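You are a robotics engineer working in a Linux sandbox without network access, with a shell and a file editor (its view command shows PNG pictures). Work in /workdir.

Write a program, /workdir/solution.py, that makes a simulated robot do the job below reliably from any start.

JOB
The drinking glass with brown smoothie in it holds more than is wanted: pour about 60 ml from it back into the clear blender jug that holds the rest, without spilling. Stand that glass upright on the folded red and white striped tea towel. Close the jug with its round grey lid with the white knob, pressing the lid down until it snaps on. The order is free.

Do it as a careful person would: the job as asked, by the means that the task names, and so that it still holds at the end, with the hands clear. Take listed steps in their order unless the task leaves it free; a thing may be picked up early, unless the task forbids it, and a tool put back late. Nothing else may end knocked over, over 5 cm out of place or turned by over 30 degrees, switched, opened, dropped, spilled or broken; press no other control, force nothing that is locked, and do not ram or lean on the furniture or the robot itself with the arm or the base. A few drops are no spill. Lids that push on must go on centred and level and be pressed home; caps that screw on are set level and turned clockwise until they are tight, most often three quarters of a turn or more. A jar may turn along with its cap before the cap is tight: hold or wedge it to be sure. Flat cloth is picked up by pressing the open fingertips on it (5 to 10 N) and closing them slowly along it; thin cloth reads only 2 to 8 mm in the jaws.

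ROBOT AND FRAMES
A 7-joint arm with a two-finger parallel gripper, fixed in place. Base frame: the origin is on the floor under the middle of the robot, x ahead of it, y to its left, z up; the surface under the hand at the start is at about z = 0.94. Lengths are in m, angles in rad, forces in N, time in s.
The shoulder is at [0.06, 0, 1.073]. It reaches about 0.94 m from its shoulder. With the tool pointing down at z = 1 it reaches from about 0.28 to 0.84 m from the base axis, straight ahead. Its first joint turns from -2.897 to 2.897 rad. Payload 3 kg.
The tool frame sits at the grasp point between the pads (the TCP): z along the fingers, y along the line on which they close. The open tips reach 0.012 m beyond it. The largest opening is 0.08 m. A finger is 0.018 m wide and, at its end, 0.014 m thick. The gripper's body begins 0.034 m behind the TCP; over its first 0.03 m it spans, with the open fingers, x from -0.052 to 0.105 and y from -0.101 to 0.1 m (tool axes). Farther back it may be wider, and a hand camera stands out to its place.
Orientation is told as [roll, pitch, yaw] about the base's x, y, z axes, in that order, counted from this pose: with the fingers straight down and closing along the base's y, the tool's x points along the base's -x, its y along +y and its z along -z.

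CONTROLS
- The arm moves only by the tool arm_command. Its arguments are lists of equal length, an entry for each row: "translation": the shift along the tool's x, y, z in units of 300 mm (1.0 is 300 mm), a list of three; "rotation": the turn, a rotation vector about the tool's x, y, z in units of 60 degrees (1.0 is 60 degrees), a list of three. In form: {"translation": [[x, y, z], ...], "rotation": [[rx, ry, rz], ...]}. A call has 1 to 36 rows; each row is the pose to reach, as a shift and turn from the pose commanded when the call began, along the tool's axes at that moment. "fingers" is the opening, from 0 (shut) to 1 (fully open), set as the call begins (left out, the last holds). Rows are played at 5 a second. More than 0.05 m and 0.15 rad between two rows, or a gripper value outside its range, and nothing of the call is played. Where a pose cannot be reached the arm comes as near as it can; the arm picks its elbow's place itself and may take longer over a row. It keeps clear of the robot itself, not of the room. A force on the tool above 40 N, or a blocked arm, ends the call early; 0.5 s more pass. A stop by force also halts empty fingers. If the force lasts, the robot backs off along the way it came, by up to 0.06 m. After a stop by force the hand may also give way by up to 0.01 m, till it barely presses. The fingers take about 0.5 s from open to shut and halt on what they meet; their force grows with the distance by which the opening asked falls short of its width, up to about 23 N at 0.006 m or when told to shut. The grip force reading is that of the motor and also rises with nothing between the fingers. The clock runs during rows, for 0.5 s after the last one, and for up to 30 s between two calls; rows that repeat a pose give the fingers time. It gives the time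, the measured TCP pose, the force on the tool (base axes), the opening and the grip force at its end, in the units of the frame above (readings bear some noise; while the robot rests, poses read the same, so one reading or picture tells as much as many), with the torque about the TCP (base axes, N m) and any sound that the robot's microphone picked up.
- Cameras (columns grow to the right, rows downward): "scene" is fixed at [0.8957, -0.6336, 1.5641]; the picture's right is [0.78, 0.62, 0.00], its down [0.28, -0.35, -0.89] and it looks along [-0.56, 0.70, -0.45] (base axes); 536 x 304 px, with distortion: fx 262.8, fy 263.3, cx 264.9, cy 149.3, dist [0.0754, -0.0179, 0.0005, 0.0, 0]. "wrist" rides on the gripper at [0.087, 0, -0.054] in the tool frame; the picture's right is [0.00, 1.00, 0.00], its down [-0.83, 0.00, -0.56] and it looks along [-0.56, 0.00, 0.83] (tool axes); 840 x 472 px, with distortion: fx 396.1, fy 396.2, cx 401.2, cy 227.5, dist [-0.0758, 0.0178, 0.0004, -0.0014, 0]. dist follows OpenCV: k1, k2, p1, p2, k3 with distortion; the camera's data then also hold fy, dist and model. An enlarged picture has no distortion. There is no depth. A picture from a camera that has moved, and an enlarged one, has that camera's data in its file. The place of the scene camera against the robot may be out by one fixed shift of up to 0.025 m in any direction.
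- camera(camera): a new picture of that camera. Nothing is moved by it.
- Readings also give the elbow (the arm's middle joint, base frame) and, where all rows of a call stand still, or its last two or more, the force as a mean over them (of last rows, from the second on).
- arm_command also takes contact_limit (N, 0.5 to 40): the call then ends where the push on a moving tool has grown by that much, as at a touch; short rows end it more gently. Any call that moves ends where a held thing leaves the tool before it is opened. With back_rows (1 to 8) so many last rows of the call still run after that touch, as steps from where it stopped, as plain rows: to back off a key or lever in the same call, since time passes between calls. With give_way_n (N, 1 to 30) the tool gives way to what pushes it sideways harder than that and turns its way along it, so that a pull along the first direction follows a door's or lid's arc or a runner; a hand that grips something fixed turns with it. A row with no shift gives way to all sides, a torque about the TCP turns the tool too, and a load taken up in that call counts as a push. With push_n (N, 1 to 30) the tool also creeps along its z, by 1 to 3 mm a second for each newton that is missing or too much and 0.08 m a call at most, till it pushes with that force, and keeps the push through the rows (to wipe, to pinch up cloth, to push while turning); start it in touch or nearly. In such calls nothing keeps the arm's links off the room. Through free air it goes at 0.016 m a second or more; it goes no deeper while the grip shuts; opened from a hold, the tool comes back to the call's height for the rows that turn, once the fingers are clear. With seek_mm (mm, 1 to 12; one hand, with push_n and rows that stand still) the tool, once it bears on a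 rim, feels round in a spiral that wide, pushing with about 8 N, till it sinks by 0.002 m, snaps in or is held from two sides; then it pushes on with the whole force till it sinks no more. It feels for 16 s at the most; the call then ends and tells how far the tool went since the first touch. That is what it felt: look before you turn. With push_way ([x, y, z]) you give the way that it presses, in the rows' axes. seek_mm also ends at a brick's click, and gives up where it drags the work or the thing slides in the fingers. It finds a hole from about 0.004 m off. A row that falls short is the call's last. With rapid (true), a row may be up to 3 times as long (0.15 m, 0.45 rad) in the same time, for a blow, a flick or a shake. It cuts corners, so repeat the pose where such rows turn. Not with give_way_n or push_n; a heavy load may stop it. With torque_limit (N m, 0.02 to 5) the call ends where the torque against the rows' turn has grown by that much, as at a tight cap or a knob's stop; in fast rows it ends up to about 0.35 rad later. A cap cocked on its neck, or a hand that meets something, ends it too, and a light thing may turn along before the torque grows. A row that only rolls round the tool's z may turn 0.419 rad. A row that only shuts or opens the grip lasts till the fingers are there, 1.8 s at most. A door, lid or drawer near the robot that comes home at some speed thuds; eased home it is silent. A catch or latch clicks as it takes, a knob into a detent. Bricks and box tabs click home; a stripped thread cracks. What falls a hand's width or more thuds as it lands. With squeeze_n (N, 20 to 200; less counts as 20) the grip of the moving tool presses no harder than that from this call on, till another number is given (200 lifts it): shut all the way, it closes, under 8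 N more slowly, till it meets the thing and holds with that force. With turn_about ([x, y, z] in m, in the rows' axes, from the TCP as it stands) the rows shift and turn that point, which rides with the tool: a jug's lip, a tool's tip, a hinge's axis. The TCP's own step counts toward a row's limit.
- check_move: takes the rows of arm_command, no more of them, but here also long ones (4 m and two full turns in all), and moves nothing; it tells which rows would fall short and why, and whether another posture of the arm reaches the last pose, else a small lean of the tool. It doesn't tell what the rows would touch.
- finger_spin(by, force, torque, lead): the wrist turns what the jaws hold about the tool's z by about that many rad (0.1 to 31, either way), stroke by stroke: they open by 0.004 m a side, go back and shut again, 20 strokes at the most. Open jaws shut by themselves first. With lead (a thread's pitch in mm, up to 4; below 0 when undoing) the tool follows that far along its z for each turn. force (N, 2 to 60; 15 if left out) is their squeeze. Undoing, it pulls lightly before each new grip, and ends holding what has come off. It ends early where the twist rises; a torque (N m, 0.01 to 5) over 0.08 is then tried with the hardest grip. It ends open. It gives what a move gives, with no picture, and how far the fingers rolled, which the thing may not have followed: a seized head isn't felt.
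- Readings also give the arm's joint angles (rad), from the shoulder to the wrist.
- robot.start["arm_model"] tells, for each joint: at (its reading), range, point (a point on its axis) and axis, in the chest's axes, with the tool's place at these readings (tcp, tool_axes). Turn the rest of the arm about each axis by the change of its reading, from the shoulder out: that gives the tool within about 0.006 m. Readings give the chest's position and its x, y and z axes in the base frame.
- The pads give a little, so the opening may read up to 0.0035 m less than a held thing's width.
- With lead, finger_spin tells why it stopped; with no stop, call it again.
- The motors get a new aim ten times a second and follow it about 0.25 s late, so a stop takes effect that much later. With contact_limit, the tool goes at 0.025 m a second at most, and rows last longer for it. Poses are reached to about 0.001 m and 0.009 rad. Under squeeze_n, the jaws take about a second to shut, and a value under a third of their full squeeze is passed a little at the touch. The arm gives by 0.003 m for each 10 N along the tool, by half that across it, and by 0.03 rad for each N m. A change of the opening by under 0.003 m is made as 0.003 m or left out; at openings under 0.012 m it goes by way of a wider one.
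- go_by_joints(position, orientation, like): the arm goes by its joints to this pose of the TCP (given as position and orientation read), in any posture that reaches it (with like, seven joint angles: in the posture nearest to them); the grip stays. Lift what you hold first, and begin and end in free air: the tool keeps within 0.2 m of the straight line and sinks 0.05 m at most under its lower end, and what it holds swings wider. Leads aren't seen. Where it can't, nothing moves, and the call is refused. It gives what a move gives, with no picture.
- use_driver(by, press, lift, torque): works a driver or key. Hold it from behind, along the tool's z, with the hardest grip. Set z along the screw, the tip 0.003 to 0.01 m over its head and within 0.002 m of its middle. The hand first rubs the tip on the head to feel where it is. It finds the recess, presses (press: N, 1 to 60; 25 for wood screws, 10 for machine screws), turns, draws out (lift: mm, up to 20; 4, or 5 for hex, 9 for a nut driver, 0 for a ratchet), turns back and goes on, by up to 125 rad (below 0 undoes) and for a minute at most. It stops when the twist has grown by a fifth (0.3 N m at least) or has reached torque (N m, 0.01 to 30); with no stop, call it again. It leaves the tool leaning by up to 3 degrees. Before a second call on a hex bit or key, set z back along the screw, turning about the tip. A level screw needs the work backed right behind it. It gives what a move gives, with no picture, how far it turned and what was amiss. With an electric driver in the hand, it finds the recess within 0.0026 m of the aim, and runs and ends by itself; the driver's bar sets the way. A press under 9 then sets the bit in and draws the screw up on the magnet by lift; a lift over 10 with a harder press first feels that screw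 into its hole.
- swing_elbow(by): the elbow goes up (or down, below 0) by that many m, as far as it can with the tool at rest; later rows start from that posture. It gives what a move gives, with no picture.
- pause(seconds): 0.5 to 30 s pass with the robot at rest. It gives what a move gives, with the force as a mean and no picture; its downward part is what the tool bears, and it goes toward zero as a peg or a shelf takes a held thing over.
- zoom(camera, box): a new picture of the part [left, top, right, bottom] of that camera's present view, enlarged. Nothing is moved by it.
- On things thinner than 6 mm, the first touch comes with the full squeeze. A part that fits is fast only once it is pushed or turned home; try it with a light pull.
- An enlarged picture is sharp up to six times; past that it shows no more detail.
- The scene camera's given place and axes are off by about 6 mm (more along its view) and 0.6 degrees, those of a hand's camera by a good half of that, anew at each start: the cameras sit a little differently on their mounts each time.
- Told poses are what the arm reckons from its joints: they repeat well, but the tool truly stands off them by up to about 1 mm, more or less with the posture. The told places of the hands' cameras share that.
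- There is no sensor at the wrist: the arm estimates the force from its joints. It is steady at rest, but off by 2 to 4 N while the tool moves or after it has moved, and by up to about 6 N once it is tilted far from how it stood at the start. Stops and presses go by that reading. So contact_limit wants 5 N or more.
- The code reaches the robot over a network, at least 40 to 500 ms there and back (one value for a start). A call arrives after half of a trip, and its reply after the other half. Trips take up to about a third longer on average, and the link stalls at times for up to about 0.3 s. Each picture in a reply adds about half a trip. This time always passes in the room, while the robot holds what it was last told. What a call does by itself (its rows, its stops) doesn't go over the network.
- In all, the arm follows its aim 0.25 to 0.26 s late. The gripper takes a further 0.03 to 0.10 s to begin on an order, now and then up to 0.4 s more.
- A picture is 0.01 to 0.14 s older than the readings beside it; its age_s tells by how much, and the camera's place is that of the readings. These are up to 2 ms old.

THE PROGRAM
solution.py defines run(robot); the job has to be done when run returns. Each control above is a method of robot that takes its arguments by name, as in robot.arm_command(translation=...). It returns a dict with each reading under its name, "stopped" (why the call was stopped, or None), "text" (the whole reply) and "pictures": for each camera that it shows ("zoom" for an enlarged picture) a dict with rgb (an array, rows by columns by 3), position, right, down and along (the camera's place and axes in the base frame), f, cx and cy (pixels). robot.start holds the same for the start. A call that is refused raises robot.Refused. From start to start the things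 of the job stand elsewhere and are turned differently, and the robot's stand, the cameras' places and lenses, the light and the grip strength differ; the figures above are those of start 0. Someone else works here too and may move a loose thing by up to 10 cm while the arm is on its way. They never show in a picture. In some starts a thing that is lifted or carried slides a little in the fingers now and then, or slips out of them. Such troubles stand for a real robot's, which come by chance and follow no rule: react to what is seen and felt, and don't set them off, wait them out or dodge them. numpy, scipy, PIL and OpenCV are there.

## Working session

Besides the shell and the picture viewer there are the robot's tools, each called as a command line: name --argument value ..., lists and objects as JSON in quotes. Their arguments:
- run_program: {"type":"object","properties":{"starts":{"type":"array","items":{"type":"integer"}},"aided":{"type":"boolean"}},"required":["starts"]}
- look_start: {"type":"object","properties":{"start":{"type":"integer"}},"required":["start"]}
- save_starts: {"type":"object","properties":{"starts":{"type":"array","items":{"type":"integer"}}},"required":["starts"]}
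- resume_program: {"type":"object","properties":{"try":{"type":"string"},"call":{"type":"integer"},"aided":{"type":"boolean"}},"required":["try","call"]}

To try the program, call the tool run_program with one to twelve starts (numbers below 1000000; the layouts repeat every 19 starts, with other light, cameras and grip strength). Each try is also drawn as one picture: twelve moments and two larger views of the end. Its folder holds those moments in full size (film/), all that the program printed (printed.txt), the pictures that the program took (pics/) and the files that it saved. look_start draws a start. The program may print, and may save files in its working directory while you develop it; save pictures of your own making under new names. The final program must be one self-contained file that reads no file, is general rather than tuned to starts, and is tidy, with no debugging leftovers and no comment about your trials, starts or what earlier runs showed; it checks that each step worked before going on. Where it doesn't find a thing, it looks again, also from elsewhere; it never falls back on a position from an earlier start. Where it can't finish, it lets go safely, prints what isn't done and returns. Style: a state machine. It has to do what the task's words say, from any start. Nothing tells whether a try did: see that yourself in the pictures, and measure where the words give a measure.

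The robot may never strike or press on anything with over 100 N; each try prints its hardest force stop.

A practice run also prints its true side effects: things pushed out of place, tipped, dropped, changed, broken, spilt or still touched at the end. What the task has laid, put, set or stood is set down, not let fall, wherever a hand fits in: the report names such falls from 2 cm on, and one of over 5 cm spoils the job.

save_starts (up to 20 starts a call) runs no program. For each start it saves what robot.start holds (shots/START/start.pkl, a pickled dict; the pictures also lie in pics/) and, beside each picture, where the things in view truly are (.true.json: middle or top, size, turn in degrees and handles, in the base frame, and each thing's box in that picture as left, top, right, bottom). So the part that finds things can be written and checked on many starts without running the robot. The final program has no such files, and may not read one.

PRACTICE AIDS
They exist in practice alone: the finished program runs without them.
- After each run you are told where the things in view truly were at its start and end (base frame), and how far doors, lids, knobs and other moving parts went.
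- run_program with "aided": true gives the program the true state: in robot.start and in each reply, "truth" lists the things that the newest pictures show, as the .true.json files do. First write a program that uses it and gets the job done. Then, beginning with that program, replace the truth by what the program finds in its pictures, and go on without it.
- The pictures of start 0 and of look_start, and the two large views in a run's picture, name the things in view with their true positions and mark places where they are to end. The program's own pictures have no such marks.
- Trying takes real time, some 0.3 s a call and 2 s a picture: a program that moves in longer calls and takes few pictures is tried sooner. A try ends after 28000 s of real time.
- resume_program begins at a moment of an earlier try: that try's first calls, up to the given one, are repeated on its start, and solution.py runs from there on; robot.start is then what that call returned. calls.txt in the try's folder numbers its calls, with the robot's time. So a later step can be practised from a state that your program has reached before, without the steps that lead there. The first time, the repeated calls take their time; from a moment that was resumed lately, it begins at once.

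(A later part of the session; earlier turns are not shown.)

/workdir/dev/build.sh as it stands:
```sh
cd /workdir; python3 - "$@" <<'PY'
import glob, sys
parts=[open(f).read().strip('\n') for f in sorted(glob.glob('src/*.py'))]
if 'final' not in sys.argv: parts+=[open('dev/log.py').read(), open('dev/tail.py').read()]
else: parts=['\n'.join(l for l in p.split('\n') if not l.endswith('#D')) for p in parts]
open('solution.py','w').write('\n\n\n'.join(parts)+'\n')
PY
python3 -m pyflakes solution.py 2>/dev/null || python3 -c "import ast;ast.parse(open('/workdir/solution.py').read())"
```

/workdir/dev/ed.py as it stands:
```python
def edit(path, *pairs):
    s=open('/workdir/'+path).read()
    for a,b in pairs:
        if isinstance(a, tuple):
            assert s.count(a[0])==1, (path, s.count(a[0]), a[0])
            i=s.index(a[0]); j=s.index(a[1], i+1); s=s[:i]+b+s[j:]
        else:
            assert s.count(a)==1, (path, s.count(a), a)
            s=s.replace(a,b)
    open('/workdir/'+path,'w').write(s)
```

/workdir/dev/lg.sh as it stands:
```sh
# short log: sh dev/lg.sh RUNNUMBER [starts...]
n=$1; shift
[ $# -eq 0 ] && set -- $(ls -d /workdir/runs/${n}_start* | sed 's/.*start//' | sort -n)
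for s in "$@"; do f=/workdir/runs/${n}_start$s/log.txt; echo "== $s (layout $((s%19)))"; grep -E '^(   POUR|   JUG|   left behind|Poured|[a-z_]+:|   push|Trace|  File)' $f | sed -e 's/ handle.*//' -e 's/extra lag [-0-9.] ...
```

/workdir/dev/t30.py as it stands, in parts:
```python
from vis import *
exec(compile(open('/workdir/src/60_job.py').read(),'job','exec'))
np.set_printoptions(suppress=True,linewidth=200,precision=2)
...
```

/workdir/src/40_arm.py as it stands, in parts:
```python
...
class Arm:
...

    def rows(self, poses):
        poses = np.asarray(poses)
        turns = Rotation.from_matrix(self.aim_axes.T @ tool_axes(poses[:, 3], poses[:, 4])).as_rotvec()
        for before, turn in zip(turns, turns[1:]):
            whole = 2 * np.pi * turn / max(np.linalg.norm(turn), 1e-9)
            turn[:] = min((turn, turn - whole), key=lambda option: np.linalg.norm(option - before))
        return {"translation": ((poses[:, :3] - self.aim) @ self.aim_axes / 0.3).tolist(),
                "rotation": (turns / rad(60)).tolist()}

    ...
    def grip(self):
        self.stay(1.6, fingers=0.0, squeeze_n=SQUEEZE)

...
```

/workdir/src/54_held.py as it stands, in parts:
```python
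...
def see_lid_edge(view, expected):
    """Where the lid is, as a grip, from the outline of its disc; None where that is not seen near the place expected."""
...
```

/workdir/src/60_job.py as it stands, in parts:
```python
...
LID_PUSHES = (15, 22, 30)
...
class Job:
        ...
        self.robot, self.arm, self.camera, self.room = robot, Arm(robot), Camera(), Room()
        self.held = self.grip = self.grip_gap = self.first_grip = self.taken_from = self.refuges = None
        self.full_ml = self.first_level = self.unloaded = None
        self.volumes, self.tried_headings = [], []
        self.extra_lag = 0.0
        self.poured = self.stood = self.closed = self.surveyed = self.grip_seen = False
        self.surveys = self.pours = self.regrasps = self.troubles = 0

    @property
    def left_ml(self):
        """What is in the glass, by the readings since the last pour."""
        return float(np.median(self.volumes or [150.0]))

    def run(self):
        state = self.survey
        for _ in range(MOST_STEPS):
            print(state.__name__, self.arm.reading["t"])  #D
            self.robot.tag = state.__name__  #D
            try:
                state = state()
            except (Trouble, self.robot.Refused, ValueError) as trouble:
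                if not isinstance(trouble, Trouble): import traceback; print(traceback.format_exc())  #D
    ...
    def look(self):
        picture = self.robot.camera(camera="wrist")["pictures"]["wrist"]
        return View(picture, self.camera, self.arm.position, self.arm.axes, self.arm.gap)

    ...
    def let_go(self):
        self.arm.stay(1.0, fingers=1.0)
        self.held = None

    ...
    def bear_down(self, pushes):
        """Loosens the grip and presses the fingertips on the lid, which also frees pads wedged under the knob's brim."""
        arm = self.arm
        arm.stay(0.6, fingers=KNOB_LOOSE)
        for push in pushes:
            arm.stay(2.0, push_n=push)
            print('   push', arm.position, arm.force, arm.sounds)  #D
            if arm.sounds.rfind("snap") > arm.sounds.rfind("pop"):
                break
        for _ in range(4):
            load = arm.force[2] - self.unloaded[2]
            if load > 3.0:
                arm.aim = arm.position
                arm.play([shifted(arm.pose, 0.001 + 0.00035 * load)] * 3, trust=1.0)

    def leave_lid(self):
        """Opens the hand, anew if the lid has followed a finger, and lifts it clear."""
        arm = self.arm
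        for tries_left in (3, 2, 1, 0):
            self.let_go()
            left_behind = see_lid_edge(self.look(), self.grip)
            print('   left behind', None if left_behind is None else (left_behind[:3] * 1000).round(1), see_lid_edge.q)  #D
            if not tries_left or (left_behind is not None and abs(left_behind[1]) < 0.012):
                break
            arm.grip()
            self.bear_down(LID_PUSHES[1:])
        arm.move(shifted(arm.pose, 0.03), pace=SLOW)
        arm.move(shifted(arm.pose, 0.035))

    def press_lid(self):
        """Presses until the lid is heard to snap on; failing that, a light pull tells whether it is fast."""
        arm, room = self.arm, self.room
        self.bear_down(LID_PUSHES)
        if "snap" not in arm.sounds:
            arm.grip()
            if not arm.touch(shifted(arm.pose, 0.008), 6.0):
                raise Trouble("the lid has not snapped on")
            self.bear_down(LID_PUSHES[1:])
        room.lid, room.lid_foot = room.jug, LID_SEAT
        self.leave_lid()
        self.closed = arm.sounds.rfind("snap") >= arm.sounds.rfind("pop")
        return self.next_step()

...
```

resume_program --try "026_start64" --call 118 --aided true

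```text
start 64: the program ran to its end; ended at 302 s after 13 calls; force stops 0; side effects: none; picture: runs/027_start64/film.png
truly, at the start (base frame, m): patterned glass middle [0.884, 0.13, 0.997], turned -57.0 degrees; blender jug middle [0.513, 0.361, 1.063], turned -31.0 degrees; folded tea towel middle [0.411, 0.001, 0.948], turned 159.0 degrees
truly, at the end (base frame, m): patterned glass middle [0.41, 0.002, 1.013], turned -25.0 degrees; blender jug middle [0.515, 0.354, 1.063], turned -31.0 degrees; folded tea towel middle [0.411, 0.001, 0.948], turned 159.0 degrees; blender lid middle [0.535, 0.342, 1.199], turned 33.0 degrees; drive coupling middle [0.55, 0.575, 1.081], turned to 0.0 degrees (shut 0.0, open 360.0); banana middle [0.775, 0.34, 1.024], turned -90.0 degrees; pulse button middle [0.453, 0.54, 0.986], slid to -0.0 (shut 0.0, open 0.004); blender base middle [0.547, 0.575, 1.005], turned -90.0 degrees; banana middle [0.804, 0.289, 1.026], turned -90.0 degrees; banana middle [0.786, 0.297, 0.981], turned -90.0 degrees; blender speed dial middle [0.447, 0.6, 0.993], turned to 0.0 degrees (shut 0.0, open 135.0); banana middle [0.777, 0.37, 0.979], turned -90.0 degrees; banana middle [0.849, 0.274, 1.037], turned -90.0 degrees; banana middle [0.797, 0.425, 0.98], turned -90.0 degrees; banana crown middle [0.872, 0.365, 1.032], turned -90.0 degrees; banana middle [0.827, 0.272, 0.98], turned -90.0 degrees
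truly, parts that move: drive coupling turns from 0 (shut) to 360 (open) degrees: 0 at the start, 0 to 0 on the way, 0 at the end; pulse button slides from 0 (shut) to 4 (open) mm: -0 at the start, -0 to -0 on the way, -0 at the end; blender speed dial turns from 0 (shut) to 135 (open) degrees: 0 at the start, 0 to 0 on the way, 0 at the end
before [0.5333 0.3488 1.2109] [-1.07  2.98  1.29]  [('blender jug', [0.514, 0.36, 1.063], 1), ('blender lid', [0.534, 0.346, 1.2], 1)]
open [0.5332 0.3471 1.2109] [-1.22  0.6   0.66]  [('blender jug', [0.515, 0.354, 1.063], 0), ('blender lid', [0.535, 0.342, 1.199], 0)]
up [0.5338 0.3474 1.219 ] [-0.4  0.2  0.5]  [('blender jug', [0.515, 0.354, 1.063], 0), ('blender lid', [0.535, 0.342, 1.199], 0)]
up [0.5336 0.3471 1.2265] [-1.  -0.8  0.4]  [('blender jug', [0.515, 0.354, 1.063], 0), ('blender lid', [0.535, 0.342, 1.199], 0)]
up [0.5337 0.3474 1.2348] [-1.2 -1.2  0.2]  [('blender jug', [0.515, 0.354, 1.063], 0), ('blender lid', [0.535, 0.342, 1.199], 0)]
up [0.5339 0.3472 1.243 ] [-2.2 -0.3  0.2]  [('blender jug', [0.515, 0.354, 1.063], 0), ('blender lid', [0.535, 0.342, 1.199], 0)]
clear [0.5335 0.3472 1.2781] [-1.  -0.7  0.9]  [('blender jug', [0.515, 0.354, 1.063], 0), ('blender lid', [0.535, 0.342, 1.199], 0)]
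```

```bash
cd /workdir; python3 - <<'EOF'
import sys; sys.path.insert(0,'dev')
from ed import edit
edit('src/40_arm.py',('''    def rows(self, poses):''','''    @property
    def snapped(self):
        """Whether the lid was last heard to snap on, rather than to pop off."""
        return self.sounds.rfind("snap") > self.sounds.rfind("pop")

    def rows(self, poses):'''))
edit('src/60_job.py',
('''            if arm.sounds.rfind("snap") > arm.sounds.rfind("pop"):
''','''            if arm.snapped:
'''),
('''        """Opens the hand, anew if the lid has followed a finger, and lifts it clear."""
        arm = self.arm
        for tries_left in (3, 2, 1, 0):
            self.let_go()
            left_behind = see_lid_edge(self.look(), self.grip)
''','''        """Opens the hand, anew if a loose lid has followed a finger, and lifts it clear."""
        arm = self.arm
        self.let_go()
        for _ in range(3):
            left_behind = see_lid_edge(self.look(), self.grip)
'''),
('''            if not tries_left or (left_behind is not None and abs(left_behind[1]) < 0.012):
                break
            arm.grip()
            self.bear_down(LID_PUSHES[1:])
''','''            if arm.snapped or (left_behind is not None and abs(left_behind[1]) < 0.012):
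                break
            arm.grip()
            self.bear_down(LID_PUSHES[1:])
            self.let_go()
'''),
('''        if "snap" not in arm.sounds:
''','''        if not arm.snapped:
'''),
('''        self.closed = arm.sounds.rfind("snap") >= arm.sounds.rfind("pop")
''','''        self.closed = arm.snapped or "pop" not in arm.sounds
'''))
EOF
sh dev/build.sh; sed -n '/def bear_down/,/the end, and what/p' src/60_job.py
```

```text
    def bear_down(self, pushes):
        """Loosens the grip and presses the fingertips on the lid, which also frees pads wedged under the knob's brim."""
        arm = self.arm
        arm.stay(0.6, fingers=KNOB_LOOSE)
        for push in pushes:
            arm.stay(2.0, push_n=push)
            print('   push', arm.position, arm.force, arm.sounds)  #D
            if arm.snapped:
                break
        for _ in range(4):
            load = arm.force[2] - self.unloaded[2]
            if load > 3.0:
                arm.aim = arm.position
                arm.play([shifted(arm.pose, 0.001 + 0.00035 * load)] * 3, trust=1.0)

    def leave_lid(self):
        """Opens the hand, anew if a loose lid has followed a finger, and lifts it clear."""
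        arm = self.arm
        self.let_go()
        for _ in range(3):
            left_behind = see_lid_edge(self.look(), self.grip)
            print('   left behind', None if left_behind is None else (left_behind[:3] * 1000).round(1), see_lid_edge.q)  #D
            if arm.snapped or (left_behind is not None and abs(left_behind[1]) < 0.012):
                break
            arm.grip()
            self.bear_down(LID_PUSHES[1:])
            self.let_go()
        arm.move(shifted(arm.pose, 0.03), pace=SLOW)
        arm.move(shifted(arm.pose, 0.035))

    def press_lid(self):
        """Presses until the lid is heard to snap on; failing that, a light pull tells whether it is fast."""
        arm, room = self.arm, self.room
        self.bear_down(LID_PUSHES)
        if not arm.snapped:
            arm.grip()
            if not arm.touch(shifted(arm.pose, 0.008), 6.0):
                raise Trouble("the lid has not snapped on")
            self.bear_down(LID_PUSHES[1:])
        room.lid, room.lid_foot = room.jug, LID_SEAT
        self.leave_lid()
        self.closed = arm.snapped or "pop" not in arm.sounds
        return self.next_step()

    # ------------------------------------------------------------ the end, and what goes wrong
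```

run_program --starts '[68,69,70,71,72,73,74,75,76]'

```text
start 68: the program ran to its end; ended at 242 s after 129 calls; force stops 0; side effects: none; picture: runs/028_start68/film.png
truly, at the start (base frame, m): patterned glass middle [0.904, -0.026, 0.997], turned -3.0 degrees; blender jug middle [0.42, 0.233, 1.063], turned 22.0 degrees; folded tea towel middle [0.292, -0.168, 0.948], turned 2.0 degrees
truly, at the end (base frame, m): patterned glass middle [0.292, -0.169, 1.013], turned 62.0 degrees; blender jug middle [0.42, 0.233, 1.063], turned 22.0 degrees; folded tea towel middle [0.292, -0.168, 0.948], turned 2.0 degrees
truly, parts that move: kitchen light dimmer knob turns from 0 (shut) to 270 (open) degrees: 270 at the start, 270 to 270 on the way, 270 at the end; drive coupling turns from 0 (shut) to 360 (open) degrees: 0 at the start, 0 to 0 on the way, 0 at the end; blender speed dial turns from 0 (shut) to 135 (open) degrees: 0 at the start, 0 to 0 on the way, 0 at the end; pulse button slides from 0 (shut) to 4 (open) mm: -0 at the start, -0 to -0 on the way, -0 at the end

start 69: the program ran to its end; ended at 242 s after 130 calls; force stops 0; side effects: none; picture: runs/028_start69/film.png
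truly, at the start (base frame, m): patterned glass middle [0.872, 0.012, 0.997], turned 35.0 degrees; blender jug middle [0.547, 0.181, 1.063], turned 17.0 degrees; folded tea towel middle [0.288, 0.119, 0.948], turned 123.0 degrees
truly, at the end (base frame, m): patterned glass middle [0.29, 0.123, 1.013], turned 89.0 degrees; blender jug middle [0.547, 0.181, 1.063], turned 17.0 degrees; folded tea towel middle [0.288, 0.119, 0.948], turned 123.0 degrees; blender lid middle [0.569, 0.188, 1.199], turned 18.0 degrees
truly, parts that move: drive coupling turns from 0 (shut) to 360 (open) degrees: 0 at the start, 0 to 0 on the way, 0 at the end; pulse button slides from 0 (shut) to 4 (open) mm: -0 at the start, -0 to -0 on the way, -0 at the end; blender speed dial turns from 0 (shut) to 135 (open) degrees: 0 at the start, 0 to 0 on the way, 0 at the end

start 70: the program ran to its end; ended at 260 s after 129 calls; force stops 0; side effects: none; picture: runs/028_start70/film.png
truly, at the start (base frame, m): patterned glass middle [0.79, -0.166, 0.997], turned -85.0 degrees; blender jug middle [0.346, 0.173, 1.063], turned 29.0 degrees; folded tea towel middle [0.374, -0.184, 0.948], turned -81.0 degrees
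truly, at the end (base frame, m): patterned glass middle [0.373, -0.183, 1.013], turned -67.0 degrees; blender jug middle [0.346, 0.173, 1.063], turned 29.0 degrees; folded tea towel middle [0.374, -0.184, 0.948], turned -81.0 degrees; spinach leaf middle [0.493, -0.413, 0.96], turned -101.0 degrees; blender lid middle [0.366, 0.184, 1.199], turned 48.0 degrees; spinach leaf middle [0.568, -0.374, 0.959], turned 21.0 degrees; spinach leaf middle [0.567, -0.441, 0.959], turned 38.0 degrees
truly, parts that move: drive coupling turns from 0 (shut) to 360 (open) degrees: 0 at the start, 0 to 0 on the way, 0 at the end; pulse button slides from 0 (shut) to 4 (open) mm: -0 at the start, -0 to -0 on the way, -0 at the end; blender speed dial turns from 0 (shut) to 135 (open) degrees: 0 at the start, 0 to 0 on the way, 0 at the end

start 71: the program ran to its end; ended at 269 s after 133 calls; force stops 0; side effects: none; picture: runs/028_start71/film.png
truly, at the start (base frame, m): patterned glass middle [0.909, -0.321, 0.997], turned 8.0 degrees; blender jug middle [0.388, 0.227, 1.063], turned 133.0 degrees; folded tea towel middle [0.594, -0.083, 0.948], turned 61.0 degrees
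truly, at the end (base frame, m): patterned glass middle [0.599, -0.08, 1.013], turned 91.0 degrees; blender jug middle [0.388, 0.227, 1.063], turned 133.0 degrees; folded tea towel middle [0.594, -0.083, 0.948], turned 61.0 degrees; blender lid middle [0.372, 0.244, 1.199], turned 40.0 degrees; banana middle [0.804, 0.238, 1.026], turned -90.0 degrees; banana middle [0.849, 0.224, 1.037], turned -90.0 degrees
truly, parts that move: kitchen light dimmer knob turns from 0 (shut) to 270 (open) degrees: 270 at the start, 270 to 270 on the way, 270 at the end; drive coupling turns from 0 (shut) to 360 (open) degrees: 0 at the start, 0 to 0 on the way, 0 at the end; blender speed dial turns from 0 (shut) to 135 (open) degrees: 0 at the start, 0 to 0 on the way, 0 at the end; pulse button slides from 0 (shut) to 4 (open) mm: -0 at the start, -0 to -0 on the way, -0 at the end

start 72: the program ran to its end; ended at 235 s after 128 calls; force stops 0; side effects: none; picture: runs/028_start72/film.png
truly, at the start (base frame, m): patterned glass middle [0.807, 0.081, 0.997], turned 114.0 degrees; blender jug middle [0.615, 0.381, 1.063], turned -101.0 degrees; folded tea towel middle [0.38, 0.096, 0.948], turned 58.0 degrees
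truly, at the end (base frame, m): patterned glass middle [0.379, 0.097, 1.013], turned 164.0 degrees; blender jug middle [0.615, 0.381, 1.063], turned -101.0 degrees; folded tea towel middle [0.38, 0.096, 0.948], turned 58.0 degrees; blender lid middle [0.611, 0.358, 1.199], turned 44.0 degrees
truly, parts that move: drive coupling turns from 0 (shut) to 360 (open) degrees: 0 at the start, 0 to 0 on the way, 0 at the end; blender speed dial turns from 0 (shut) to 135 (open) degrees: 0 at the start, 0 to 0 on the way, 0 at the end; pulse button slides from 0 (shut) to 4 (open) mm: -0 at the start, -0 to -0 on the way, -0 at the end

start 73: the program ran to its end; ended at 241 s after 129 calls; force stops 0; side effects: none; picture: runs/028_start73/film.png
truly, at the start (base frame, m): patterned glass middle [0.603, -0.117, 0.997], turned -91.0 degrees; blender jug middle [0.452, 0.253, 1.063], turned 145.0 degrees; folded tea towel middle [0.277, -0.249, 0.948], turned -54.0 degrees
truly, at the end (base frame, m): patterned glass middle [0.281, -0.247, 1.013], turned 40.0 degrees; blender jug middle [0.452, 0.253, 1.063], turned 145.0 degrees; folded tea towel middle [0.277, -0.25, 0.948], turned -55.0 degrees; spinach leaf middle [0.493, -0.463, 0.96], turned -101.0 degrees
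truly, parts that move: kitchen light dimmer knob turns from 0 (shut) to 270 (open) degrees: 270 at the start, 270 to 270 on the way, 270 at the end; drive coupling turns from 0 (shut) to 360 (open) degrees: 0 at the start, 0 to 0 on the way, 0 at the end; blender speed dial turns from 0 (shut) to 135 (open) degrees: 0 at the start, 0 to 0 on the way, 0 at the end; pulse button slides from 0 (shut) to 4 (open) mm: -0 at the start, -0 to -0 on the way, -0 at the end

start 74: the program ran to its end; ended at 329 s after 158 calls; force stops 0; side effects: none; picture: runs/028_start74/film.png
truly, at the start (base frame, m): patterned glass middle [0.835, 0.082, 0.997], turned 131.0 degrees; blender jug middle [0.364, 0.233, 1.063], turned -119.0 degrees; folded tea towel middle [0.389, -0.077, 0.948], turned 83.0 degrees
truly, at the end (base frame, m): patterned glass middle [0.39, -0.076, 1.013], turned 167.0 degrees; blender jug middle [0.364, 0.233, 1.063], turned -119.0 degrees; folded tea towel middle [0.389, -0.077, 0.948], turned 83.0 degrees; blender lid middle [0.353, 0.213, 1.199], turned 17.0 degrees
truly, parts that move: kitchen light dimmer knob turns from 0 (shut) to 270 (open) degrees: 270 at the start, 270 to 270 on the way, 270 at the end; drive coupling turns from 0 (shut) to 360 (open) degrees: 0 at the start, 0 to 0 on the way, 0 at the end; blender speed dial turns from 0 (shut) to 135 (open) degrees: 0 at the start, 0 to 0 on the way, 0 at the end; pulse button slides from 0 (shut) to 4 (open) mm: -0 at the start, -0 to -0 on the way, -0 at the end

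start 75: the program ran to its end; ended at 225 s after 128 calls; force stops 0; side effects: none; picture: runs/028_start75/film.png
truly, at the start (base frame, m): patterned glass middle [0.866, -0.156, 0.997], turned -57.0 degrees; blender jug middle [0.541, 0.259, 1.063], turned 137.0 degrees; folded tea towel middle [0.565, -0.126, 0.948], turned -127.0 degrees
truly, at the end (base frame, m): patterned glass middle [0.566, -0.129, 1.013], turned -25.0 degrees; blender jug middle [0.541, 0.259, 1.063], turned 137.0 degrees; folded tea towel middle [0.565, -0.126, 0.948], turned -127.0 degrees; spinach leaf middle [0.568, -0.424, 0.959], turned 21.0 degrees
truly, parts that move: kitchen light dimmer knob turns from 0 (shut) to 270 (open) degrees: 270 at the start, 270 to 270 on the way, 270 at the end; drive coupling turns from 0 (shut) to 360 (open) degrees: 0 at the start, 0 to 0 on the way, 0 at the end; blender speed dial turns from 0 (shut) to 135 (open) degrees: 0 at the start, 0 to 0 on the way, 0 at the end; pulse button slides from 0 (shut) to 4 (open) mm: -0 at the start, -0 to -0 on the way, -0 at the end

start 76: the program ran to its end; ended at 264 s after 126 calls; force stops 0; side effects: none; picture: runs/028_start76/film.png
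truly, at the start (base frame, m): patterned glass middle [0.73, -0.153, 0.997], turned 69.0 degrees; blender jug middle [0.546, 0.227, 1.063], turned -81.0 degrees; folded tea towel middle [0.445, -0.024, 0.948], turned -146.0 degrees
truly, at the end (base frame, m): patterned glass middle [0.444, -0.023, 1.013], turned 128.0 degrees; blender jug middle [0.546, 0.227, 1.063], turned -81.0 degrees; folded tea towel middle [0.445, -0.024, 0.948], turned -146.0 degrees; blender lid middle [0.55, 0.204, 1.199], turned 20.0 degrees
truly, parts that move: drive coupling turns from 0 (shut) to 360 (open) degrees: 0 at the start, 0 to 0 on the way, 0 at the end; pulse button slides from 0 (shut) to 4 (open) mm: -0 at the start, -0 to -0 on the way, -0 at the end; blender speed dial turns from 0 (shut) to 135 (open) degrees: 0 at the start, 0 to 0 on the way, 0 at the end
```

```bash
cd /workdir; sh dev/lg.sh 028
```

```text
== 68 (layout 11)
POUR from 101.4 aim 42.6 reached 76.47 expected 38.9 left 40.4 poured 60.7|JUG SAYS 63.7|push [-1.82  3.01 13.83] |push [-1.56  1.26 20.91] snap|left behind [ 2.7  2.2 18.5] 0.79|Poured about 60 ml. The job is done.|
START END 
== 69 (layout 12)
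POUR from 92.2 aim 33.4 reached 78.07 expected 31.8 left 33.9 poured 58.0|JUG SAYS 60.8|push [ 0.84  0.04 13.94] |push [ 4.17  0.36 20.91] snap|left behind [-1.8  2.1 17.4] 0.66|Poured about 58 ml. The job is done.|
START END 
== 70 (layout 13)
POUR from 85.0 aim 26.3 reached 79.62 expected 25.7 left 26.8 poured 58.0|JUG SAYS 58.6|push [ 0.45 -0.39 14.06] |push [-0.23 -1.01 21.26] snap|left behind [-1.6  1.5 20.2] 0.68|Poured about 58 ml. The job is done.|
START END 
== 71 (layout 14)
POUR from 101.5 aim 42.8 reached 76.0 expected 41.4 left 42.5 poured 58.8|JUG SAYS 59.9|push [ 1.07  0.77 13.44] |push [ 0.73  0.27 20.89] snap|left behind [-0.   0.7 18.3] 0.8|Poured about 58 ml. The job is done.|
START END 
== 72 (layout 15)
POUR from 100.6 aim 42.2 reached 76.38 expected 39.4 left 40.6 poured 60.1|JUG SAYS 60.4|push [ 1.66 -0.31 13.26] |push [ 1.8  -0.49 21.05] snap|left behind [-2.7  0.7 20. ] 0.77|Poured about 61 ml. The job is done.|
START END 
== 73 (layout 16)
POUR from 85.8 aim 27.2 reached 79.66 expected 25.4 left 25.8 poured 59.9|JUG SAYS 62.3|push [-0.43 -0.72 13.28] snap|left behind [-0.2  0.8 18.9] 0.79|Poured about 59 ml. The job is done.|
START END 
== 74 (layout 17)
POUR from 99.7 aim 41.0 reached 73.47 expected 55.5 left 55.1 poured 44.4|POUR from 54.9 aim 40.7 reached 76.49 expected 38.4 left 38.4 poured 61.1|JUG SAYS 64.3|push [-0.87 -0.14 13.88] snap|left behind [-2.   2.5 19.6] 0.74|Poured about 62 ml. The job is done.|
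survey take_glass take_glass carry_glass check_amount pour check_amount pour check_amount END 
== 75 (layout 18)
POUR from 90.1 aim 31.3 reached 78.56 expected 29.8 left 30.4 poured 59.4|JUG SAYS 58.9|push [-0.63  1.53 13.55] |push [-1.33  0.53 20.82] snap|left behind [-1.9  2.4 19.6] 0.72|Poured about 59 ml. The job is done.|
START END 
== 76 (layout 0)
POUR from 85.4 aim 26.7 reached 79.95 expected 24.2 left 24.6 poured 60.5|JUG SAYS 61.0|push [-0.61 -3.3  13.44] snap|left behind [ 0.1  0.5 18.6] 0.75|Poured about 60 ml. The job is done.|
START END 
```

```bash
cd /workdir; cat src/20_kin.py src/30_plan.py src/58_room.py; cat dev/tail.py
```

```text
# ---------------------------------------------------------------- the arm's geometry

SHOULDER = np.array([0.06, 0.0, 1.073])
UPPER_ARM = np.array([0.0825, 0.0, 0.316])
FOREARM = np.array([-0.0825, 0.0, 0.384])
WRIST_TO_TCP = np.array([-0.088, 0.0, 0.207])
JOINT_RANGE = np.array([[-2.862, 2.862], [-1.728, 1.728], [-2.862, 2.862], [0.5, 3.037],
                        [-2.862, 2.862], [-0.576, 3.124], [-3.648, 2.077]])
CAMERA_PLACE = np.array([0.087, 0.0, -0.054])
CAMERA_TILT = rad(34.2)
TOOL_DOWN = np.diag([-1.0, 1.0, -1.0])

# Balls (x, y, z, radius) that fill the hand and the links, each in its own frame.
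HAND_BALLS = np.array(
    [[0, y, z, 0.025] for y in (-0.078, -0.04, 0, 0.04, 0.078) for z in (-0.058, -0.08)]
    + [[0, y, z, 0.013] for y in (-0.092, 0.092) for z in (-0.045, -0.092)]
    + [[0, y, z, 0.013] for y in (-0.052, 0.052) for z in (0.0, -0.022)]
    + [[-0.039, y, -0.052, 0.013] for y in (-0.01, 0.01)]
    + [[0.09, 0, -0.064, 0.028], [0.055, 0, -0.09, 0.022], [0, 0, -0.128, 0.046],
       [0, 0.062, -0.128, 0.028], [0, -0.062, -0.128, 0.028], [0, 0, -0.17, 0.048], [0, 0, -0.21, 0.05]])
WRIST_BALLS = np.array([[0, 0, 0, 0.06], [0, 0.075, 0, 0.057], [0, 0.075, -0.08, 0.045],
                        [0, 0.065, -0.15, 0.045], [0, 0.01, -0.21, 0.062], [0, 0, -0.28, 0.062]])
UPPER_ARM_BALLS = np.array([[0.0825, 0.055, 0.316, 0.062], [0.0825, -0.055, 0.316, 0.062],
                            [0, 0, 0.25, 0.068], [0, 0, 0.17, 0.068]])
NOTHING_HELD = np.zeros((0, 4))


def matrices(*entries):
    stacked = np.stack(np.broadcast_arrays(*entries), -1).astype(float)
    return stacked.reshape(stacked.shape[:-1] + (3, 3))


def about_z(angle):
    c, s = np.cos(angle), np.sin(angle)
    return matrices(c, -s, 0, s, c, 0, 0, 0, 1)


def about_y(angle):
    c, s = np.cos(angle), np.sin(angle)
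    return matrices(c, 0, s, 0, 1, 0, -s, 0, c)


def tool_axes(heading, dip):
    ch, sh, cd, sd = np.cos(heading), np.sin(heading), np.cos(dip), np.sin(dip)
    return matrices(ch * sd, sh, ch * cd, sh * sd, -ch, sh * cd, cd, 0, -sd)


def hand_pose(position, heading, dip):
    return np.array([*position, heading, dip])


def pose_with(point, place, heading, dip):
    """The hand pose that brings a point of the tool frame to a place."""
    return hand_pose(place - tool_axes(heading, dip) @ point, heading, dip)


def camera_pose(target, heading, slope, distance):
    """The hand pose whose camera looks at a target, down by the slope."""
    sight = np.cos(slope) * heading_vector(heading) - np.sin(slope) * UP
    return pose_with(CAMERA_PLACE, target - distance * sight, heading, slope - CAMERA_TILT)


def hand_bottom(pose):
    return (pose[2] + HAND_BALLS[:, :3] @ tool_axes(*pose[3:])[2] - HAND_BALLS[:, 3]).min()


def azimuth(point):
    return np.arctan2(point[..., 1] - SHOULDER[1], point[..., 0] - SHOULDER[0])


def to_polar(pose):
    """Hand poses as [reach, azimuth, z, heading against the azimuth, dip]."""
    angle = azimuth(pose)
    reach = np.hypot(pose[..., 0] - SHOULDER[0], pose[..., 1] - SHOULDER[1])
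    return np.stack([reach, angle, pose[..., 2], pose[..., 3] - angle, pose[..., 4]], -1)


def from_polar(polar):
    reach, angle, z, heading, dip = np.moveaxis(np.asarray(polar, float), -1, 0)
    return np.stack([SHOULDER[0] + reach * np.cos(angle), SHOULDER[1] + reach * np.sin(angle),
                     z, heading + angle, dip], -1)


def between(start, end, shares):
    """Poses on the way from start to end, swinging round the robot's base."""
    a, b = to_polar(start)[..., None, :], to_polar(end)[..., None, :]
    return from_polar(a + (b - a) * np.asarray(shares)[:, None])


def effort(start, end, step, turn):
    """The number of steps of that size between poses."""
    change = end - start
    return np.maximum(np.linalg.norm(change[..., :3], axis=-1) / step,
                      np.linalg.norm(change[..., 3:], axis=-1) / turn)


class Links:
    """Places and axes of the links for a batch of joint angles."""

    def __init__(self, joints):
        q = joints.T
        first = about_z(q[0])
        second = first @ about_y(q[1])
        self.upper = second @ about_z(q[2])
        fourth = self.upper @ about_y(q[3])
        self.fore = fourth @ about_z(q[4])
        sixth = self.fore @ about_y(q[5])
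        self.tool = sixth @ about_z(q[6])
        self.elbow = SHOULDER + self.upper @ UPPER_ARM
        self.wrist = self.elbow + fourth @ FOREARM
        self.tcp = self.wrist + sixth @ WRIST_TO_TCP
        self.axes = np.stack([first[..., 2], first[..., 1], second[..., 2], self.upper[..., 1],
                              fourth[..., 2], self.fore[..., 1], sixth[..., 2]], 1)

    def jacobian(self):
        shoulder = np.broadcast_to(SHOULDER, self.tcp.shape)
        pivots = np.stack([shoulder] * 3 + [self.elbow, self.wrist, self.wrist, self.tcp], 1)
        levers = np.cross(self.axes, self.tcp[:, None] - pivots)
        return np.concatenate([levers, self.axes], 2).transpose(0, 2, 1)

    def miss(self, poses):
        """Shift and turn that are left to the poses."""
        goal = tool_axes(poses[:, 3], poses[:, 4])
        turn = 0.5 * np.cross(self.tool, goal, axis=1).sum(2)
        return np.hstack([poses[:, :3] - self.tcp, turn])

    def balls(self, held):
        """Centres and radii of the balls: the held thing's, the hand's, then the links'."""
        parts = [(np.vstack([held, HAND_BALLS]), self.tcp, self.tool),
                 (WRIST_BALLS, self.wrist, self.fore), (UPPER_ARM_BALLS, SHOULDER[None], self.upper)]
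        centres = [origin[:, None] + balls[:, :3] @ axes.transpose(0, 2, 1) for balls, origin, axes in parts]
        return np.concatenate(centres, 1), np.concatenate([part[0][:, 3] for part in parts])


def follow(joints, poses):
    """Joint angles after a small step to the poses, by the least joint motion."""
    for _ in range(2):
        links = Links(joints)
        jacobian = links.jacobian()
        gram = jacobian @ jacobian.transpose(0, 2, 1) + 2e-5 * np.eye(6)
        change = (jacobian.transpose(0, 2, 1) @ np.linalg.solve(gram, links.miss(poses)[..., None]))[..., 0]
        joints = np.clip(joints + np.clip(change, -0.4, 0.4), JOINT_RANGE[:, 0], JOINT_RANGE[:, 1])
    return joints


# ---------------------------------------------------------------- obstacles and routes

CELL = 0.005
MAP_CORNER = np.array([-0.25, -0.95])
MAP_SHAPE = (280, 380)
MAP_POINTS = MAP_CORNER + CELL * np.moveaxis(np.indices(MAP_SHAPE), 0, -1)
OUT_OF_REACH = 1000.0
COLLISION = 100.0


def disc_cells(centre, radius):
    return np.linalg.norm(MAP_POINTS - centre[:2], axis=-1) <= radius


def hull_cells(cells):
    outline = cv2.convexHull(np.argwhere(cells)[:, ::-1].astype(np.int32))
    return cv2.fillConvexPoly(np.zeros(cells.shape, np.uint8), outline, 1) > 0


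class Obstacle:
    """Cells of the map that are taken up to a height, and the room to leave them."""

    def __init__(self, cells, height, margin, weight=1.0, hand_only=False):
        self.distance = ndimage.distance_transform_edt(~cells) * CELL if cells.any() else np.ones(MAP_SHAPE)
        self.top, self.margin, self.weight, self.hand_only = WORKTOP_Z + height, margin, weight, hand_only

    def cost(self, cells, heights, radii):
        gap = np.hypot(self.distance[cells], np.maximum(heights - self.top, 0.0)) - radii
        if self.hand_only:
            gap = gap[:, :-len(WRIST_BALLS) - len(UPPER_ARM_BALLS)]
        gap = gap.min(1)
        near = np.maximum(1 - gap / self.margin, 0.0)
        return self.weight * (10 * near ** 2 + COLLISION * (gap < 0))


def route_costs(joints, routes, obstacles, held=NOTHING_HELD, aimed_at=(), last_legs=0):
    """Plays a batch of routes (route, key pose, pose) on the arm's model and rates them.

    The obstacles aimed_at count on all but the last legs.
    """
    count, keys = routes.shape[:2]
    joints = np.tile(joints, (count, 1))
    crowding, strain, travel = np.zeros((3, count))
    failed = np.zeros(count, bool)
    for leg in range(keys - 1):
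        alive = np.flatnonzero(~failed)
        if not len(alive):
            break
        start, end = routes[alive, leg], routes[alive, leg + 1]
        steps = int(np.ceil(effort(start, end, 0.025, 0.1).max())) + 1
        present = [*obstacles, *(aimed_at if leg < keys - 1 - last_legs else ())]
        q = joints[alive]
        for poses in between(start, end, np.arange(1, steps + 1) / steps).transpose(1, 0, 2):
            before, q = q, follow(q, poses)
            links = Links(q)
            miss = links.miss(poses)
            failed[alive] |= (np.abs(miss[:, :3]).max(1) > 0.002) | (np.abs(miss[:, 3:]).max(1) > 0.01)
            centres, radii = links.balls(held)
            index = np.clip(np.rint((centres[..., :2] - MAP_CORNER) / CELL), 0, np.array(MAP_SHAPE) - 1).astype(int)
            cells, heights = (index[..., 0], index[..., 1]), centres[..., 2]
            cost = sum(obstacle.cost(cells, heights, radii) for obstacle in present)
            lowest = (heights - radii)[:, -len(WRIST_BALLS) - len(UPPER_ARM_BALLS):].min(1) - WORKTOP_Z
            cost = cost + 10 * np.maximum(1 - lowest / 0.04, 0) ** 2 + COLLISION * (lowest < 0.005)
            crowding[alive] = np.maximum(crowding[alive], cost)
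            slack = np.minimum(q - JOINT_RANGE[:, 0], JOINT_RANGE[:, 1] - q).min(1)
            strain[alive] = np.maximum(strain[alive], 6 * np.maximum(1 - slack / 0.25, 0) ** 2)
            travel[alive] += np.linalg.norm(q - before, axis=1) + 0.02 * cost / steps
        joints[alive] = q
    strain += np.maximum(np.abs(joints[:, 2]) - 1.0, 0)
    return crowding + strain + 0.25 * travel + OUT_OF_REACH * failed


# ---------------------------------------------------------------- what is known of the room

def square_cells(middle, turn, side):
    local = (MAP_POINTS - middle[:2]) @ about_z(turn)[:2, :2]
    return np.abs(local).max(-1) <= side / 2


class Room:
    """Where the things of the job were last seen, and what else stands in the way."""

    def __init__(self):
        self.jug = self.glass = self.lid = self.towel = self.handle = None
        self.jug_level, self.towel_turn = JUG_USUAL_LEVEL, 0.0
        self.glass_foot = self.lid_foot = 0.0
        self.worktop = disc_cells(SHOULDER, 0.6)
        self.clutter, self.doubts = [], []

    def outline_worktop(self, bare):
        """The outline of the largest stretch of bare worktop."""
        if bare.sum() > 2000:
            stretches = ndimage.label(ndimage.binary_dilation(bare, iterations=12))[0]
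            self.worktop = hull_cells(bare & (stretches == np.bincount(stretches[bare]).argmax()))

    def find_things(self, views):
        """Finds the towel, the glass (on the towel or the worktop) and the lid (on the worktop)."""
        area = ndimage.binary_dilation(self.worktop, iterations=6)

        def search(finder, score, least, *foot):
            for spot in best_spots(score * area, least):
                for view in sorted(views, key=lambda view: apart(view.position, spot))[:4]:
                    found = finder(view, disc_cells(spot, 0.03), *foot)
                    if found is not None:
                        return found
            return None

        self.doubts = []
        self.towel, self.towel_turn = search(find_towel, towel_map(views), 0.25) or (None, 0.0)
        on_towel = self.towel is not None and square_cells(self.towel, self.towel_turn, TOWEL_SIDE)
        for self.glass_foot, cells in ((TOWEL_HEIGHT, on_towel), (0.0, np.logical_not(on_towel))):
            self.glass = search(find_glass, glass_map(views, self.glass_foot) * cells, 0.03, self.glass_foot)
            if self.glass is not None:
                break
        self.lid, self.lid_foot = search(find_lid, lid_map(views), 0.55), 0.0

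    def jug_spots(self, views, bare):
        """Likely places of the jug: brown discs at its level with bare worktop around them."""
        alone = ramp(blur(bare, 20.0) - blur(bare, 5.0), 0.0, 0.25)
        return best_spots(jug_map(views) * ndimage.binary_erosion(self.worktop, iterations=12) * alone, 0.15)

    def move_jug(self, place):
        moved, self.jug = apart(place, self.jug), place
        if moved > 0.02:
            self.handle = None
        return moved

    def doubt(self, name):
        """Keeps a wider berth of a thing that has gone from its place."""
        height = JUG_HEIGHT if name == "jug" else TOWEL_HEIGHT
        self.doubts.append(Obstacle(disc_cells(getattr(self, name), 0.2), height, 0.02, weight=0.2))

    def map_clutter(self, views, bare):
        """Everything on the worktop but the things of the job, and what may stand beyond it."""
        known = disc_cells(SHOULDER, 0.3) | (disc_cells(SHOULDER, 0.45) & ~self.worktop)
        for place, radius in ((self.jug, 0.1), (self.glass, 0.07), (self.lid, 0.085)):
            if place is not None:
                known |= disc_cells(place, radius)
        if self.towel is not None:
            known |= square_cells(self.towel, self.towel_turn, TOWEL_SIDE + 0.06)
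        self.clutter = [Obstacle(ndimage.binary_opening(taken_cells(views, bare, lower) & ~known, iterations=2),
                                 upper, 0.025, weight=0.4)
                        for lower, upper in zip(CLUTTER_HEIGHTS, CLUTTER_HEIGHTS[1:])]
        spare = np.zeros(MAP_SHAPE, bool)
        for place in best_spots(rim_map(views) * self.worktop * ~known, 0.15, 6):
            spare |= disc_cells(place, GLASS_RIM_RADIUS)
        beyond = ~self.worktop & ~disc_cells(SHOULDER, 0.55)
        self.clutter += [Obstacle(spare, GLASS_HEIGHT, 0.025), Obstacle(beyond, 1.0, 0.04, weight=0.3),
                         Obstacle(disc_cells(SHOULDER, 0.14), 0.3, 0.04, hand_only=True)]

    def jug_obstacle(self):
        if self.handle is None:
            return Obstacle(disc_cells(self.jug, JUG_HANDLE_REACH), JUG_HEIGHT, 0.02, weight=0.5)
        cells = disc_cells(self.jug, JUG_RADIUS + 0.004)
        for reach in np.linspace(0.02 - JUG_SPOUT_REACH, JUG_HANDLE_REACH - 0.016, 12):
            cells |= disc_cells(self.jug + reach * heading_vector(self.handle), 0.02)
        return Obstacle(cells, JUG_HEIGHT, 0.03)

    def obstacles(self, *leave_out):
        """The obstacles by name, apart from those left out."""
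        named = {}
        if self.jug is not None:
            named["jug"] = [self.jug_obstacle()]
        if self.glass is not None:
            named["glass"] = [Obstacle(disc_cells(self.glass, GLASS_RIM_RADIUS), self.glass_foot + GLASS_HEIGHT, 0.025)]
        if self.lid is not None:
            named["lid"] = [Obstacle(disc_cells(self.lid, LID_RADIUS), self.lid_foot + LID_DISC_HEIGHT, 0.012),
                            Obstacle(disc_cells(self.lid, KNOB_RADIUS), self.lid_foot + LID_HEIGHT, 0.015)]
        if self.towel is not None:
            named["towel"] = [Obstacle(square_cells(self.towel, self.towel_turn, TOWEL_SIDE), TOWEL_HEIGHT, 0.008, 0.3)]
        aimed_at = [obstacle for name in leave_out for obstacle in named.pop(name, [])]
        return self.clutter + self.doubts + sum(named.values(), []), aimed_at

    def towel_margin(self, place):
        """How far inside the towel's edge a place lies."""
        return TOWEL_SIDE / 2 - np.abs((place - self.towel) @ about_z(self.towel_turn))[:2].max()

    def glass_on_towel(self):
        return self.towel_margin(self.glass) > GLASS_FOOT_RADIUS + 0.01

_run = run
def run(robot):
    np.set_printoptions(suppress=True, precision=4, linewidth=200)
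    import builtins
    global print
    def print(*a):
        with open('log.txt', 'a') as f: builtins.print(*a, file=f)
    robot = Logged(robot)
    def audit():
        p = robot.start['pictures']['scene']
        t = next((t for t in robot.start.get('truth', []) if t['name'] == 'blender jug'), None)
        if t is None: return
        l = (np.array(t['centre']) + 0.015 * UP - p['position']); z = l @ p['along']
        u, v = p['cx'] + p['f'] * (l @ p['right']) / z, p['cy'] + p['f'] * (l @ p['down']) / z
        robot.tag = 'audit'; robot.zoom(camera='scene', box=[int(u - 50), int(v - 28), int(u + 50), int(v + 28)])
    audit()
    _run(robot)
    audit()
```

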